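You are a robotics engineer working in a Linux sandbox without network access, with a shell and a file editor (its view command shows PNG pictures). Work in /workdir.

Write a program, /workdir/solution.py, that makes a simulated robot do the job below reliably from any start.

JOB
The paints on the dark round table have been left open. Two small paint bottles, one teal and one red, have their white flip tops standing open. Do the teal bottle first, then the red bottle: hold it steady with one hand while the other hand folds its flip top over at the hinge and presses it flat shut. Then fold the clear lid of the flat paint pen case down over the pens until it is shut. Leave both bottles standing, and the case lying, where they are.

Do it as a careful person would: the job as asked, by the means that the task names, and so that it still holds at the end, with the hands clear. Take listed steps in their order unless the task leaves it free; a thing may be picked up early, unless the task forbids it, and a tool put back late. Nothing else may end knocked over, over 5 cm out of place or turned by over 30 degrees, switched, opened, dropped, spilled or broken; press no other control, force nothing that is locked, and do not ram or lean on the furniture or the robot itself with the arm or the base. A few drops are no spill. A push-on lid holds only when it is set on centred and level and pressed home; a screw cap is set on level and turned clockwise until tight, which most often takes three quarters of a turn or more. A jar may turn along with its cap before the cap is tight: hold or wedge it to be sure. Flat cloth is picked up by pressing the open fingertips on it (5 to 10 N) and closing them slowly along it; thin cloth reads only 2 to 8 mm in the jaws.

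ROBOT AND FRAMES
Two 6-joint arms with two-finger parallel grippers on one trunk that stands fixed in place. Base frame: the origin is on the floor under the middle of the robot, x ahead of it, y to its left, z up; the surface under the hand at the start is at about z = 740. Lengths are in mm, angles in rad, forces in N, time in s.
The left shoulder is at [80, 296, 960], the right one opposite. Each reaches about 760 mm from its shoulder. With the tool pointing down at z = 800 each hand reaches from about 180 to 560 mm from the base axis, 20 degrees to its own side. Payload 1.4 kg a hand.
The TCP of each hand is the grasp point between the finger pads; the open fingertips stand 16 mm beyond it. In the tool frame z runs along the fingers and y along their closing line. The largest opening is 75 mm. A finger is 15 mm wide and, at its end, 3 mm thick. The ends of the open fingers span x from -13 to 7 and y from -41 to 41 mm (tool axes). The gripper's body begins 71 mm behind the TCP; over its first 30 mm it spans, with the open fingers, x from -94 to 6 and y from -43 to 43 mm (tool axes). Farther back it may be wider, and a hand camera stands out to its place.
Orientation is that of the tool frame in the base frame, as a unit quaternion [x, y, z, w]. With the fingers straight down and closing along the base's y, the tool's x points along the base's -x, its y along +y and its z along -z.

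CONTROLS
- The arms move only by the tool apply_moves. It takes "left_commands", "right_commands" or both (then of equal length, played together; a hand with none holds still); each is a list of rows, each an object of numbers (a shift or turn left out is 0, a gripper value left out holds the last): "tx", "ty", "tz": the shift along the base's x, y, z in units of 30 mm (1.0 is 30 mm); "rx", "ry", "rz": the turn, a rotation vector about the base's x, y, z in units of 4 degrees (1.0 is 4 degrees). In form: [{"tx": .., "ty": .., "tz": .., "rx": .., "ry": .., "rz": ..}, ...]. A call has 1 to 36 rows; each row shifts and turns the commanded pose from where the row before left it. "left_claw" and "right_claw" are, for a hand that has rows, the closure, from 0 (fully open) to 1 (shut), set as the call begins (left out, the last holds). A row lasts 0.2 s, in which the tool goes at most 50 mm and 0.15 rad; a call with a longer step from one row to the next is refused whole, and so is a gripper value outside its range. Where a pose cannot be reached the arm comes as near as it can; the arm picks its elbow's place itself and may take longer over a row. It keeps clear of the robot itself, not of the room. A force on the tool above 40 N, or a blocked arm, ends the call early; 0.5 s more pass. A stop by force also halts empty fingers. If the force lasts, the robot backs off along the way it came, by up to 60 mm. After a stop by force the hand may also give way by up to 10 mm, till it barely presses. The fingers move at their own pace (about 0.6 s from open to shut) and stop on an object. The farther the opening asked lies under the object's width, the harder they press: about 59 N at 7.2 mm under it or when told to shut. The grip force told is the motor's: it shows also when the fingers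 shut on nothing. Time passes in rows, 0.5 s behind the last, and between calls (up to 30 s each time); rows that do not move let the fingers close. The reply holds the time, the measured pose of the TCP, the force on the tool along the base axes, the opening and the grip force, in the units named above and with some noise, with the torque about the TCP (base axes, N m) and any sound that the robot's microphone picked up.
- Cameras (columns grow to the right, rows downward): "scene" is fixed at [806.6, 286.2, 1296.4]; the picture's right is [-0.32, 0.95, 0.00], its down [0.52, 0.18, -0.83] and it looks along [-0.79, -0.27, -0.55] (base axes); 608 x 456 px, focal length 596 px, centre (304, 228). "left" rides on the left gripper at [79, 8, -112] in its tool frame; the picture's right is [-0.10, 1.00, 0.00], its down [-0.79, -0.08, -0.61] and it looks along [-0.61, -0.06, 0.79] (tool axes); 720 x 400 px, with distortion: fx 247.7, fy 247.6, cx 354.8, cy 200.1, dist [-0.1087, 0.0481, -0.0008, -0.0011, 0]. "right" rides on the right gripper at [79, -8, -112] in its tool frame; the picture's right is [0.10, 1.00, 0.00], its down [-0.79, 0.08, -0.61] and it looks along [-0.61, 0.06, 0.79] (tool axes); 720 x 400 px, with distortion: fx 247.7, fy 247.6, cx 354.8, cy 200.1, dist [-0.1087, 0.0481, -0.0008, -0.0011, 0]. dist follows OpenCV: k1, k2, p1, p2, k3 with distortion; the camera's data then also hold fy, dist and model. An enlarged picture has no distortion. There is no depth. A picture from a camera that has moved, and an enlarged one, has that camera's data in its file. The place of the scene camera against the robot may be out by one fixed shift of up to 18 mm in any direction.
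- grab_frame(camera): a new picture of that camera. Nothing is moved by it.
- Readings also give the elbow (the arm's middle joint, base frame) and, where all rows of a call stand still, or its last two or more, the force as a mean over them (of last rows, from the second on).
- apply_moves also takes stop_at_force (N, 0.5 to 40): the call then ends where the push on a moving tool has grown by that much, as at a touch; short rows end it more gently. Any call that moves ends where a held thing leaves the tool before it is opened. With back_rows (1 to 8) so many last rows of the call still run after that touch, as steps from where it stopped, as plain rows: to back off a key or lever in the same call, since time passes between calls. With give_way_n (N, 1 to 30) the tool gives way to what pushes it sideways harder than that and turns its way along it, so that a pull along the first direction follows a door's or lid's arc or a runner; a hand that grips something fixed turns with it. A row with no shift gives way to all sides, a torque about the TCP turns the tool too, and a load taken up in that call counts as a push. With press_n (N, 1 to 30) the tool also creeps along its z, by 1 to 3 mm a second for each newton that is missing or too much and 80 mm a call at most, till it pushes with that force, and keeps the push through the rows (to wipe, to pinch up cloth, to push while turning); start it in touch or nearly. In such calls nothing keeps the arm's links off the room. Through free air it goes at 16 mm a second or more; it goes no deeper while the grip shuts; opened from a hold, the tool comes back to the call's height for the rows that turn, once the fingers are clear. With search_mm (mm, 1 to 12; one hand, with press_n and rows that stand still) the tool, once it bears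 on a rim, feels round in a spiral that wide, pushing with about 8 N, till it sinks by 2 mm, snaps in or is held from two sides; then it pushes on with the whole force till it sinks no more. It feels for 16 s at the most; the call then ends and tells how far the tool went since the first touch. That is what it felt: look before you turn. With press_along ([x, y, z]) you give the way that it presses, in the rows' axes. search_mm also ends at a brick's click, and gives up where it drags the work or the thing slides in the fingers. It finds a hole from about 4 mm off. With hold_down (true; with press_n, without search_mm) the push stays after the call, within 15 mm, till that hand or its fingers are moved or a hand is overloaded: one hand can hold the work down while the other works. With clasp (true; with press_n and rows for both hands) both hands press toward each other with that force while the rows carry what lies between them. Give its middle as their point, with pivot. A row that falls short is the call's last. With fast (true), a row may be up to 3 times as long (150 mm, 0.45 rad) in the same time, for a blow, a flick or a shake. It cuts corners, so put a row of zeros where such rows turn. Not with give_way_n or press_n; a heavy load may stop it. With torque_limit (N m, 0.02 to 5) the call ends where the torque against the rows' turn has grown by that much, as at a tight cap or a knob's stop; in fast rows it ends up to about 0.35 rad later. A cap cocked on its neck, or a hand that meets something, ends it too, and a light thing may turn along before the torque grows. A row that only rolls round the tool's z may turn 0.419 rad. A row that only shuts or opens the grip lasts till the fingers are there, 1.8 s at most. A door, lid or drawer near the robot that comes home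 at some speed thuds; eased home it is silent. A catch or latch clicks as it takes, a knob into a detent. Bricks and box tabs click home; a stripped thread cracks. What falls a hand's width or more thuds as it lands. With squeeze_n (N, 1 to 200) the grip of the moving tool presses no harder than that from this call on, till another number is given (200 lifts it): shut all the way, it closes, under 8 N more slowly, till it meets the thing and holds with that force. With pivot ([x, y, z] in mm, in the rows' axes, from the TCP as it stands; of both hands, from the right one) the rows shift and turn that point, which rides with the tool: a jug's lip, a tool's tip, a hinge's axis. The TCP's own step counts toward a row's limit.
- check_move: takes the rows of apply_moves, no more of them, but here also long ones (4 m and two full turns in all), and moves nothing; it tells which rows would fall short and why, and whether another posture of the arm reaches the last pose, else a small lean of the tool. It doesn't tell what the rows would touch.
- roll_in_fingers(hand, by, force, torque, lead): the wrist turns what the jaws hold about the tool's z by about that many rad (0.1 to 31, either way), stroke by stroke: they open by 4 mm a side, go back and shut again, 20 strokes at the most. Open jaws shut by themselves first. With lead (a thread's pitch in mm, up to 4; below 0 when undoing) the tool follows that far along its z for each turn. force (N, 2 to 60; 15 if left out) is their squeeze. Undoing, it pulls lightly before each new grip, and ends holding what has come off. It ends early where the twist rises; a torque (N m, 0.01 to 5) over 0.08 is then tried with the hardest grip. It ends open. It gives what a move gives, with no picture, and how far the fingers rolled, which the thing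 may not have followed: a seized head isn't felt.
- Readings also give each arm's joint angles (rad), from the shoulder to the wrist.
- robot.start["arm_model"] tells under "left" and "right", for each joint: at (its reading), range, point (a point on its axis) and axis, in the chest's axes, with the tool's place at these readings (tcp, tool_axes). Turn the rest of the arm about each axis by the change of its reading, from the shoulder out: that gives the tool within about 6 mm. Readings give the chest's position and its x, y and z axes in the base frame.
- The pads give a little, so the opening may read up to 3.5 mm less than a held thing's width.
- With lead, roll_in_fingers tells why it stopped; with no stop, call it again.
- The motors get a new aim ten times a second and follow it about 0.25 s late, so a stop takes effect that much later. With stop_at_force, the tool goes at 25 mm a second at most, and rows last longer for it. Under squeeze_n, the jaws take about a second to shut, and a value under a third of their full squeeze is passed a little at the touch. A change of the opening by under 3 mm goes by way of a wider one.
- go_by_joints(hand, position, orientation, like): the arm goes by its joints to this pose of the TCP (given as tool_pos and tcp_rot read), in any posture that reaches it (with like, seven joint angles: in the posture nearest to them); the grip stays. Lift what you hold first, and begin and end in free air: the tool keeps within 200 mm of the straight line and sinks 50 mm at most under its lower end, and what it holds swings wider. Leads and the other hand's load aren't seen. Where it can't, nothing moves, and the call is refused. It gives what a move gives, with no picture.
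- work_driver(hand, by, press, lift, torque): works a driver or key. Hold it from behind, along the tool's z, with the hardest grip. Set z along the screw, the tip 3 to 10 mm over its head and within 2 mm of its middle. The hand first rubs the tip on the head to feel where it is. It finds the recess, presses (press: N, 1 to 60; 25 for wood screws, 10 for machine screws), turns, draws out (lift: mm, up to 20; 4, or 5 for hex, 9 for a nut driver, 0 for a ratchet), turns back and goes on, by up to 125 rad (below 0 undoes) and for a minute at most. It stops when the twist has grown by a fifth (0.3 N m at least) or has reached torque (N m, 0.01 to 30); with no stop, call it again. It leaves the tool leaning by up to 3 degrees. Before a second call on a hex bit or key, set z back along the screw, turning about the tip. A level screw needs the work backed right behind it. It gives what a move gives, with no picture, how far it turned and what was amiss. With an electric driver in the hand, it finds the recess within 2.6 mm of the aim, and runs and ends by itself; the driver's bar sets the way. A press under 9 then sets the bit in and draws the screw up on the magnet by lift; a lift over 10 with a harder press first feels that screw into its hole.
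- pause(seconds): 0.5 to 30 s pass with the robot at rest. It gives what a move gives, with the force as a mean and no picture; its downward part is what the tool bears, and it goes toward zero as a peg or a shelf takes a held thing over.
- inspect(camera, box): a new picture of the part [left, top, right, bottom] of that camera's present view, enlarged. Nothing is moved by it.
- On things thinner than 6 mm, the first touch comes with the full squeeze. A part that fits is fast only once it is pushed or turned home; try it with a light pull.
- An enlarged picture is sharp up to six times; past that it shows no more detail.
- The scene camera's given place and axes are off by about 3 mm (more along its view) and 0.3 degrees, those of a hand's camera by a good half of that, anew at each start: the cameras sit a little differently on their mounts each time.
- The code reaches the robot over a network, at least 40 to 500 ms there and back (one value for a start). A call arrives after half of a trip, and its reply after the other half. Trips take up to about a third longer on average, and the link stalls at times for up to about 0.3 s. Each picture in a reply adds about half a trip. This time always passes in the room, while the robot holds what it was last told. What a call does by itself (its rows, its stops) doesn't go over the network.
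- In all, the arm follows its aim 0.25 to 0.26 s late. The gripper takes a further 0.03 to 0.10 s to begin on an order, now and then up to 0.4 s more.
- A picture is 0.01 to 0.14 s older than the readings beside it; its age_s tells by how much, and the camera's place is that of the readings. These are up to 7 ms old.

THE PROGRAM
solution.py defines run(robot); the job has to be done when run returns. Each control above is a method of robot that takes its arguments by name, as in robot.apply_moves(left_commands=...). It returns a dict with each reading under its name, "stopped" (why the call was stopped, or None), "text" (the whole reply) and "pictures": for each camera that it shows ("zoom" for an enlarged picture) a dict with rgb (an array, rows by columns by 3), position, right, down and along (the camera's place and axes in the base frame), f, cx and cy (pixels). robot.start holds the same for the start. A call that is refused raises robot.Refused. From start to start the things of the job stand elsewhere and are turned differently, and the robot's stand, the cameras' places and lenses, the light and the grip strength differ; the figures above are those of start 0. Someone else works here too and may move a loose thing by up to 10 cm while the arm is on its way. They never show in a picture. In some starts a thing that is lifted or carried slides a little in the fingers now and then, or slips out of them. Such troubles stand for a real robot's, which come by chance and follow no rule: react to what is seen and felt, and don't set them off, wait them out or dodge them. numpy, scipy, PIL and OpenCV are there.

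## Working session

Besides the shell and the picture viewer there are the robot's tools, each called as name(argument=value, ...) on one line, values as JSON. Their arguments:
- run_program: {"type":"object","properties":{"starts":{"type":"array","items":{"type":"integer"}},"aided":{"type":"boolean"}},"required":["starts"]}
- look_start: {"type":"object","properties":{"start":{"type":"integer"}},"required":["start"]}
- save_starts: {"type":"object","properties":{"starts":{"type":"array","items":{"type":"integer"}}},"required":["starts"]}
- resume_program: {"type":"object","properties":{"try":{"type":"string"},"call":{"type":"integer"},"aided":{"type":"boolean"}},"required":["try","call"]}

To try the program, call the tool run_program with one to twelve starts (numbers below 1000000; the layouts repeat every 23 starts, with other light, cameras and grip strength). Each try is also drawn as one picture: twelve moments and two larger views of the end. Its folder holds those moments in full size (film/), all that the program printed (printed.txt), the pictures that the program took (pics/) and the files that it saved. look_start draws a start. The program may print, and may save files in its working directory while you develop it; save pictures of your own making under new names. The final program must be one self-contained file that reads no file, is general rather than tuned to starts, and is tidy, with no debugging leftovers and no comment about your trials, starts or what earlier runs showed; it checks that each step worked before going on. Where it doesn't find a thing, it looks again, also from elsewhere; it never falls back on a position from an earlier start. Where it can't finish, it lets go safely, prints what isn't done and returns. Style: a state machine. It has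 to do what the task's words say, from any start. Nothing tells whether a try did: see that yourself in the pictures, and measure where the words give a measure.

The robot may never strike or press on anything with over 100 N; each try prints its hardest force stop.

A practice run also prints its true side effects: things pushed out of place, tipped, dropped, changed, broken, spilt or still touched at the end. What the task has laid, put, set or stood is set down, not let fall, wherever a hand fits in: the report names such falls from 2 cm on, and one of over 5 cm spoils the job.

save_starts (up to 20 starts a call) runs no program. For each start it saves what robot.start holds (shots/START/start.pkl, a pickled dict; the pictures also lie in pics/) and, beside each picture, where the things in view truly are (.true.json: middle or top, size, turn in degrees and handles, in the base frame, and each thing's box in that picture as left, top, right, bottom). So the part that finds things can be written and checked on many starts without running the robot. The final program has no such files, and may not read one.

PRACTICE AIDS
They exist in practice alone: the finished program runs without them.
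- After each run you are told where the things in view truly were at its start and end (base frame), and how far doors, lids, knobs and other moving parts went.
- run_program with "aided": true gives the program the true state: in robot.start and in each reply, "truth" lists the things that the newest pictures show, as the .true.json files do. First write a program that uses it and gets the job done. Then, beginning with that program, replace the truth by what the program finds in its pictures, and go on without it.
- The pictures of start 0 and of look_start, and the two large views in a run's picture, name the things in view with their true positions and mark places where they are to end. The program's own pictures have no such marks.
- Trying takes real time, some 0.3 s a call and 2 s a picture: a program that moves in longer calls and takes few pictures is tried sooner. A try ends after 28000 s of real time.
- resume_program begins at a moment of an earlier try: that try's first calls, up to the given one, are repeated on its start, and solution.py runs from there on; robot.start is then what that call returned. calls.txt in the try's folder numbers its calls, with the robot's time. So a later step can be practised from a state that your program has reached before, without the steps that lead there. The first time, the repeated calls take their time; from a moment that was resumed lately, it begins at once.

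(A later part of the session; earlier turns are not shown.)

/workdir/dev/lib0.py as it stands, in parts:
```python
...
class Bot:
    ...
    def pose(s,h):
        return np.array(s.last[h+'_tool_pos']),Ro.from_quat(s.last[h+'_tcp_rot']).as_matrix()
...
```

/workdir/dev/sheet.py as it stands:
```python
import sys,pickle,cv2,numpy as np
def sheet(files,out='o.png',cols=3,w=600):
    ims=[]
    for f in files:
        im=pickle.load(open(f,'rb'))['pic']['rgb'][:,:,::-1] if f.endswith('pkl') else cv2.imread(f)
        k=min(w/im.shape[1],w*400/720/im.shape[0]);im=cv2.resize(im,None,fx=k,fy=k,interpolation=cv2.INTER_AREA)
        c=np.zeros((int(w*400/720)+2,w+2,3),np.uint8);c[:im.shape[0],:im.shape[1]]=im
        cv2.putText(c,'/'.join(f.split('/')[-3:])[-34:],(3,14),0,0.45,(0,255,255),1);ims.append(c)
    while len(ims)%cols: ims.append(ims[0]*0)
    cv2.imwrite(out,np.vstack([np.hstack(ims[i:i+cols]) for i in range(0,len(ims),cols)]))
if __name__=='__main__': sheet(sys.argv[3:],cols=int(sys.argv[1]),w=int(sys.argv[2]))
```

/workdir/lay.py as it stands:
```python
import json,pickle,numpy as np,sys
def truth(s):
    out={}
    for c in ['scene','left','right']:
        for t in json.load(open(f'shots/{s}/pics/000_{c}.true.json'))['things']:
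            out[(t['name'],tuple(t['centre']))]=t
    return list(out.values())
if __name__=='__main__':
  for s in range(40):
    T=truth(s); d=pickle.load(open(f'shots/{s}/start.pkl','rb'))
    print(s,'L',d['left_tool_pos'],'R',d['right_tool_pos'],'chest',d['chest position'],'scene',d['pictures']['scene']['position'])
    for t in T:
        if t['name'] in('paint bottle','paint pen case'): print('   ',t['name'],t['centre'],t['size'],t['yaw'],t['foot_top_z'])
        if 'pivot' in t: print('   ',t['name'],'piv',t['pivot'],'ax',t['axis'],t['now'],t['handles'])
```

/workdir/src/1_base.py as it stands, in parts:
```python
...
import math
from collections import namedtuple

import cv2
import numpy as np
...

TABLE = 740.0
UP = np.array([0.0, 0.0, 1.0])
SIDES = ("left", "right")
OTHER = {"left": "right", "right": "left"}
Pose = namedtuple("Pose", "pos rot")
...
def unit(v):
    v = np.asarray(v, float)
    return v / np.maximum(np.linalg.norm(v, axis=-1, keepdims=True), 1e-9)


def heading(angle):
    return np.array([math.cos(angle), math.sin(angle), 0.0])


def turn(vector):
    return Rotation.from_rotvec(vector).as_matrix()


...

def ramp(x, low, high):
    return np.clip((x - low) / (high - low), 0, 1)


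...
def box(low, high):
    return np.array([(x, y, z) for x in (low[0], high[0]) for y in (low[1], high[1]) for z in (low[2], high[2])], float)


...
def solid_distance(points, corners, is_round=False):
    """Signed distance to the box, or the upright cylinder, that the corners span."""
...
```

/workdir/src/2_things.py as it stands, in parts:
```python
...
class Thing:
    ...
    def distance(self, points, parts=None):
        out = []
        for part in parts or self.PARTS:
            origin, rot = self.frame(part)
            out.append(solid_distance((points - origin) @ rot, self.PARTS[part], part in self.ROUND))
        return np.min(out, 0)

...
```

View /workdir/start0/pics/000_scene.png

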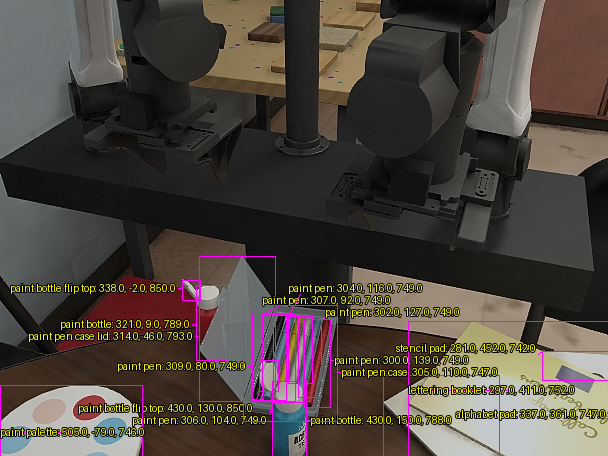

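```bash
cd /workdir; python dev/sheet.py 3 600 runs/006_start22/a{0,1,2,3,4,5,6,7,8}.pkl; cat runs/006_start22/printed.txt | cut -c1-220 | head -60; python - <<'E'
import pickle
d=pickle.load(open('shots/0/start.pkl','rb'))
print(d.keys()); print(d['arm_model']['left']); print({k:v for k,v in d['pictures']['left'].items() if k!='rgb'})
E
```

```text
left hold [-114.   46.] clr 20 | push [105.  24.   0.] back 24 clr 28 pair 30 tot 12
room [0.12062854]
left t 11.5 cmd [457.6 111.4 900.5] err [-2.   3.1  0.9] [ 0.2 -0.4 -0.5] F [-8.4, 0.6, -0.5] gap 63.9
   TEXT ["left joints allow a turn about the tool's z of: [0.873, -0.873]"]
left t 13.9 cmd [448.8  91.7 839.7] err [3.6 3.6 4.6] [ 0.2 -1.  -0.3] F [3.3, 2.0, 1.2] gap 63.9 []
left t 16.8 cmd [431.2  52.2 798. ] err [2.6 1.7 5.3] [ 0.1 -0.9 -0.3] F [-3.2, 0.2, 2.2] gap 63.9 []
left t 22.1 cmd [431.2  52.2 798. ] err [0.5 1.2 2.2] [ 0.1 -0.3  0.3] F [2.8, 1.0, 1.0] gap 31.6 []
   TEXT ["left joints allow a turn about the tool's z of: [3.491, -0.698]"]
16.4
room [0.26649312]
right t 28.3 cmd [431.9   4.8 939.1] err [-1.6 -0.2  2. ] [-0.6 -0.4  0.6] F [-10.7, -3.1, -1.6] gap 0.0
   TEXT ["right joints allow a turn about the tool's z of: [0.175, -1.745]"]
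right t 29.7 cmd [431.9   4.8 899.1] err [-0.8  0.2  6.6] [-0.1 -1.   0.3] F [1.0, 0.5, 2.1] gap 0.0 []
   TEXT ["right joints allow a turn about the tool's z of: [0.175, -4.014]"]
right t 32.0 cmd [431.9   4.8 868.1] err [0.9 0.7 5.2] [ 0.  -0.9  0.2] F [-4.2, -1.9, 1.7] gap 0.0 []
   TEXT ["right joints allow a turn about the tool's z of: [0.175, -4.014]"]
right t 34.9 cmd [431.9  32.8 868.1] err [ 1.5 -2.4  3.3] [ 0.  -0.6  0.1] F [-5.8, -2.9, -0.1] gap 0.0 []
   TEXT ["right joints allow a turn about the tool's z of: [0.175, -4.014]"]
[([426.0, 37.0, 838.0], 69.3), ([345.0, -176.0, 838.0], 110.0), ([311.0, -32.0, 756.0], 120.0)]
right t 38.0 cmd [431.9  44.8 857.1] err [ 0.6 -1.7  6.7] [ 0.4 -0.6 -0.1] F [-4.7, -3.4, 2.2] gap 0.0 [('heard', 'click')]
   TEXT ["right joints allow a turn about the tool's z of: [0.175, -4.014]", 'heard: click']
[([426.0, 37.0, 838.0], -0.0), ([345.0, -176.0, 838.0], 110.0), ([311.0, -32.0, 756.0], 120.0)]
right t 40.5 cmd [431.9  44.8 853.1] err [ 0.9 -1.2 10.4] [ 0.5 -0.6 -0. ] F [-5.0, -3.7, 2.9] gap 0.0 []
   TEXT ["right joints allow a turn about the tool's z of: [0.175, -4.014]"]
[([426.0, 37.0, 838.0], -0.0), ([345.0, -176.0, 838.0], 110.0), ([311.0, -32.0, 756.0], 120.0)]
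right t 42.2 cmd [431.9  44.8 849.1] err [ 1.2 -1.  14.2] [ 0.5 -0.6 -0. ] F [-5.4, -3.1, 2.7] gap 0.0 []
   TEXT ["right joints allow a turn about the tool's z of: [0.175, -4.014]"]
[([427.0, 38.0, 838.0], -0.0), ([345.0, -176.0, 838.0], 110.0), ([311.0, -32.0, 756.0], 120.0)]
right t 44.0 cmd [431.9  44.8 845.1] err [ 1.9  0.6 18. ] [ 1.  -0.7  0. ] F [-0.9, -1.2, 5.3] gap 0.0 []
   TEXT ["right joints allow a turn about the tool's z of: [0.175, -4.014]"]
[([427.0, 38.0, 839.0], -0.0), ([345.0, -176.0, 838.0], 110.0), ([311.0, -32.0, 756.0], 120.0)]
right t 45.8 cmd [431.9  44.8 841.1] err [ 2.4  1.7 22. ] [ 1.3 -0.9  0.1] F [-1.7, -1.9, 6.3] gap 0.0 []
   TEXT ["right joints allow a turn about the tool's z of: [0.175, -4.014]"]
[([427.0, 39.0, 839.0], -0.0), ([345.0, -176.0, 838.0], 110.0), ([311.0, -32.0, 756.0], 120.0)]
right t 47.6 cmd [431.9  44.8 837.1] err [ 2.8  3.  25.8] [ 1.9 -1.   0. ] F [0.7, -2.3, 7.2] gap 0.0 []
   TEXT ["right joints allow a turn about the tool's z of: [0.175, -4.014]"]
[([428.0, 39.0, 839.0], -0.0), ([345.0, -176.0, 838.0], 110.0), ([311.0, -32.0, 756.0], 120.0)]
right t 49.4 cmd [431.9  44.8 833.1] err [ 3.6  3.8 29.5] [ 2.4 -1.   0.1] F [-2.0, -2.9, 8.2] gap 0.0 []
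   TEXT ["right joints allow a turn about the tool's z of: [0.175, -4.014]"]
[([428.0, 40.0, 839.0], -0.0), ([345.0, -176.0, 838.0], 110.0), ([311.0, -32.0, 756.0], 120.0)]
right t 51.4 cmd [431.9  44.8 887.1] err [-3.2 -0.1 -8.4] [0.1 1.4 0.2] F [1.4, -1.2, -2.2] gap 0.0 []
[([427.0, 40.0, 839.0], -0.0), ([345.0, -176.0, 838.0], 110.0), ([311.0, -32.0, 756.0], 120.0)]
dict_keys(['stopped', 'text', 'time', 'left_tool_pos', 'left_tcp_rot', 'left_wrist_force', 'left_torque', 'left_finger_gap', 'left_gripper_force', 'left_joint angles', 'left_elbow', 'right_tool_pos', 'right_tcp_rot', 'right_wrist_force', 'right_torque', 'right_finger_gap', 'right_gripper_force', 'right_joint angles', 'right_elbow', 'chest position', 'chest axes', 'pictures', 'arm_model'])
{'at': [0.20438, 0.12584, 0.0, 1.71252, 1.30097, 1.5619, 0.20455], 'range': [[-2.58309, 3.01942], [-1.53589, 2.05949], [0.0, 0.0], [0.03491, 3.05433], [-1.53589, 1.53589], [0.03491, 3.10669], [-2.05949, 2.05949]], 'point': [[60.0, 300.0, -40.9], [79.6, 295.9, 0.0], [79.6, 295.9, 0.0], [112.0, 289.2, 261.9], [358.9, 238.0, 255.0], [397.8, 230.0, 181.1], [359.1, 237.7, 145.7]], 'axis': [[0.0, 0.0, -1.0], [0.203, 0.9792, 0.0], [0.0, 0.0, 0.0], [0.203, 0.9792, 0.0], [0.203, 0.9792, 0.0], [0.9792, -0.203, 0.0023], [-0.0004, 0.0092, 1.0]], 'slides': [False, False, False, False, False, False, False], 'tcp': [315.2, 236.5, 14.7], 'tool_axes': [[-1.0, -0.0002, -0.0004], [-0.0002, 1.0, -0.0092], [0.0004, -0.0092, -1.0]]}
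{'position': array([ 236.1,  246.5, 1086.2]), 'right': array([ 0.0979,  0.9952, -0.0074]), 'down': array([ 0.786 , -0.0727,  0.6139]), 'along': array([ 0.6104, -0.066 , -0.7893]), 'f': 247.7, 'cx': 354.8, 'cy': 200.1, 'fy': 247.6, 'dist': array([-0.1087,  0.0481, -0.0008, -0.0011,  0.    ]), 'model': 'radial', 'age_s': 0.028}
```

View /workdir/o.png

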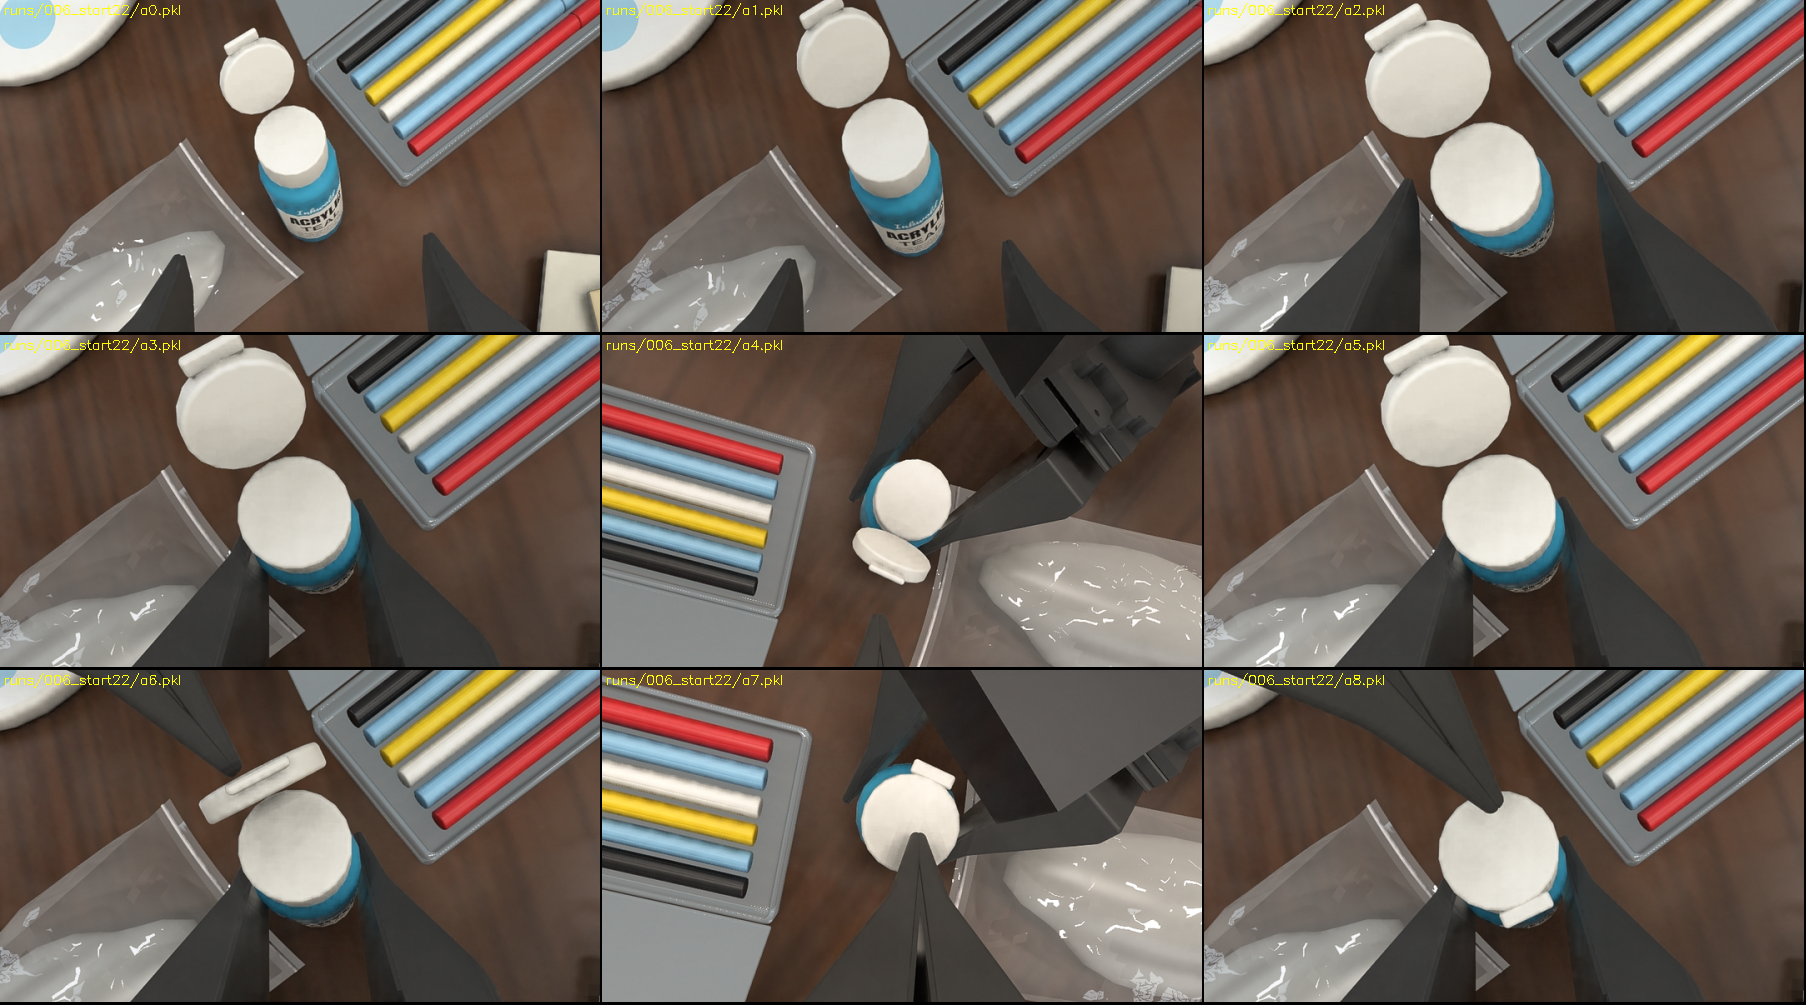

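```bash
cd /workdir; python dev/sheet.py 3 600 runs/007_start22/{c0,c1,c2_85,c2_40,c2_0,c3}.pkl; cat runs/007_start22/printed.txt | cut -c1-200 | head -50; ls runs/007_start22/pics; cat runs/007_start22/calls.txt | head -5 | cut -c1-300
```

```text
room [0.32407592]
right t 3.2 cmd [306.3   7.7 902. ] err [-0.1 -2.6  2.7] [0.3 0.3 0. ] F [-5.6, -6.0, -1.3] gap 74.8
room [0.41811436]
right t 6.5 cmd [319.5 -86.1 907.1] err [-0.1  1.8 -2.9] [-0.2  0.7 -0.1] F [5.1, 3.6, -0.1] gap 0.0
right t 9.6 cmd [319.5 -86.1 837.1] err [1.7 1.9 5. ] [ 0.6 -0.3 -0.1] F [-0.3, -0.3, 2.1] gap 0.0 []
right t 11.6 cmd [316.1 -62.1 837.3] err [-0.4 -2.1  0.9] [0.2 0.1 0. ] F [-3.7, -3.6, 0.1] gap 0.0 []
115 [([305.0, 10.0, 747.0], -171.0), 110.5]
right t 13.6 cmd [313.6 -44.3 842.9] err [ 0.5 -1.7  1.1] [ 0.1 -0.2  0.1] F [-6.1, -5.0, -0.9] gap 0.0 []
100 [([305.0, 10.0, 747.0], -171.0), 98.6]
right t 15.3 cmd [311.  -25.7 843.7] err [-0.3 -1.9  2.2] [ 0.2 -0.2  0.1] F [-2.6, -3.4, 0.7] gap 0.0 []
85 [([305.0, 10.0, 747.0], -171.0), 87.0]
right t 17.8 cmd [308.5  -7.6 839.7] err [-0.3 -1.1  2. ] [ 0.1 -0.1  0.1] F [-2.6, -4.5, -0.2] gap 0.0 []
70 [([305.0, 10.0, 747.0], -171.0), 73.7]
right t 19.5 cmd [306.2   8.9 831. ] err [ 1.4 -1.8  2.8] [ 0.2 -0.1  0.1] F [0.7, -0.7, -0.7] gap 0.0 []
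55 [([305.0, 10.0, 747.0], -171.0), 59.4]
right t 21.3 cmd [304.2  22.7 818.3] err [-1.5 -2.6  3.1] [-0.1  0.3  0.1] F [-3.6, -5.3, 0.2] gap 0.0 []
40 [([305.0, 11.0, 747.0], -171.0), 44.2]
right t 23.7 cmd [302.8  32.7 802.4] err [-0.3 -1.8  2.6] [-0.   0.2  0.1] F [-5.9, -8.0, 0.6] gap 0.0 []
25 [([305.0, 11.0, 747.0], -171.0), 27.1]
right t 25.5 cmd [302.   38.3 784.5] err [-0.3 -1.9  2.9] [-0.   0.2  0.1] F [-2.1, -4.3, 0.7] gap 0.0 []
10 [([305.0, 11.0, 747.0], -171.0), 10.8]
right t 27.1 cmd [301.9  39.4 772. ] err [ 0.7 -0.6  4. ] [0.2 0.  0.1] F [-1.3, -2.1, 2.6] gap 0.0 [('heard', 'click')]
   TEXT ["right joints allow a turn about the tool's z of: [1.222, -2.967]", 'heard: click']
0 [([305.0, 11.0, 747.0], -171.0), -0.0]
right t 29.3 cmd [301.9  39.4 766. ] err [1.  0.1 8.9] [ 0.4 -0.1  0.1] F [-1.9, -2.8, 3.5] gap 0.0 []
[([305.0, 11.0, 747.0], -171.0), -0.0]
right t 30.9 cmd [301.9  39.4 760. ] err [ 1.   0.2 14.4] [ 0.4 -0.1  0.1] F [-1.5, -3.7, 5.7] gap 0.0 []
[([305.0, 11.0, 747.0], -171.0), -0.0]
right t 32.4 cmd [301.9  39.4 754. ] err [ 1.3  0.3 20.2] [ 0.4 -0.1  0.1] F [-0.7, -1.0, 7.9] gap 0.0 []
[([305.0, 11.0, 747.0], -171.0), -0.0]
right t 34.0 cmd [301.9  39.4 748. ] err [ 1.3  0.4 25.9] [ 0.4 -0.1  0.1] F [-1.2, -1.9, 10.7] gap 0.0 []
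[([305.0, 11.0, 747.0], -171.0), -0.0]
right t 35.5 cmd [301.9  39.4 742. ] err [ 0.9  0.4 31.8] [ 0.4 -0.1  0.1] F [-2.4, -3.9, 11.9] gap 0.0 []
[([305.0, 11.0, 747.0], -171.0), -0.0]
right t 38.3 cmd [306.3   7.7 902. ] err [-3.  -0.3 -7.4] [-0.9  0.4  0. ] F [0.7, 0.5, -2.8] gap 75.0 []
000_left.json
000_left.png
000_right.json
000_right.png
000_scene.json
000_scene.png
002_zoom.json
002_zoom.png
005_zoom.json
005_zoom.png
011_zoom.json
011_zoom.png
016_zoom.json
016_zoom.png
021_zoom.json
021_zoom.png
030_zoom.json
030_zoom.png
1 3.2 s apply_moves
2 3.6 s inspect
3 6.5 s apply_moves
4 7.0 s inspect
5 9.6 s apply_moves
```

View /workdir/o.png

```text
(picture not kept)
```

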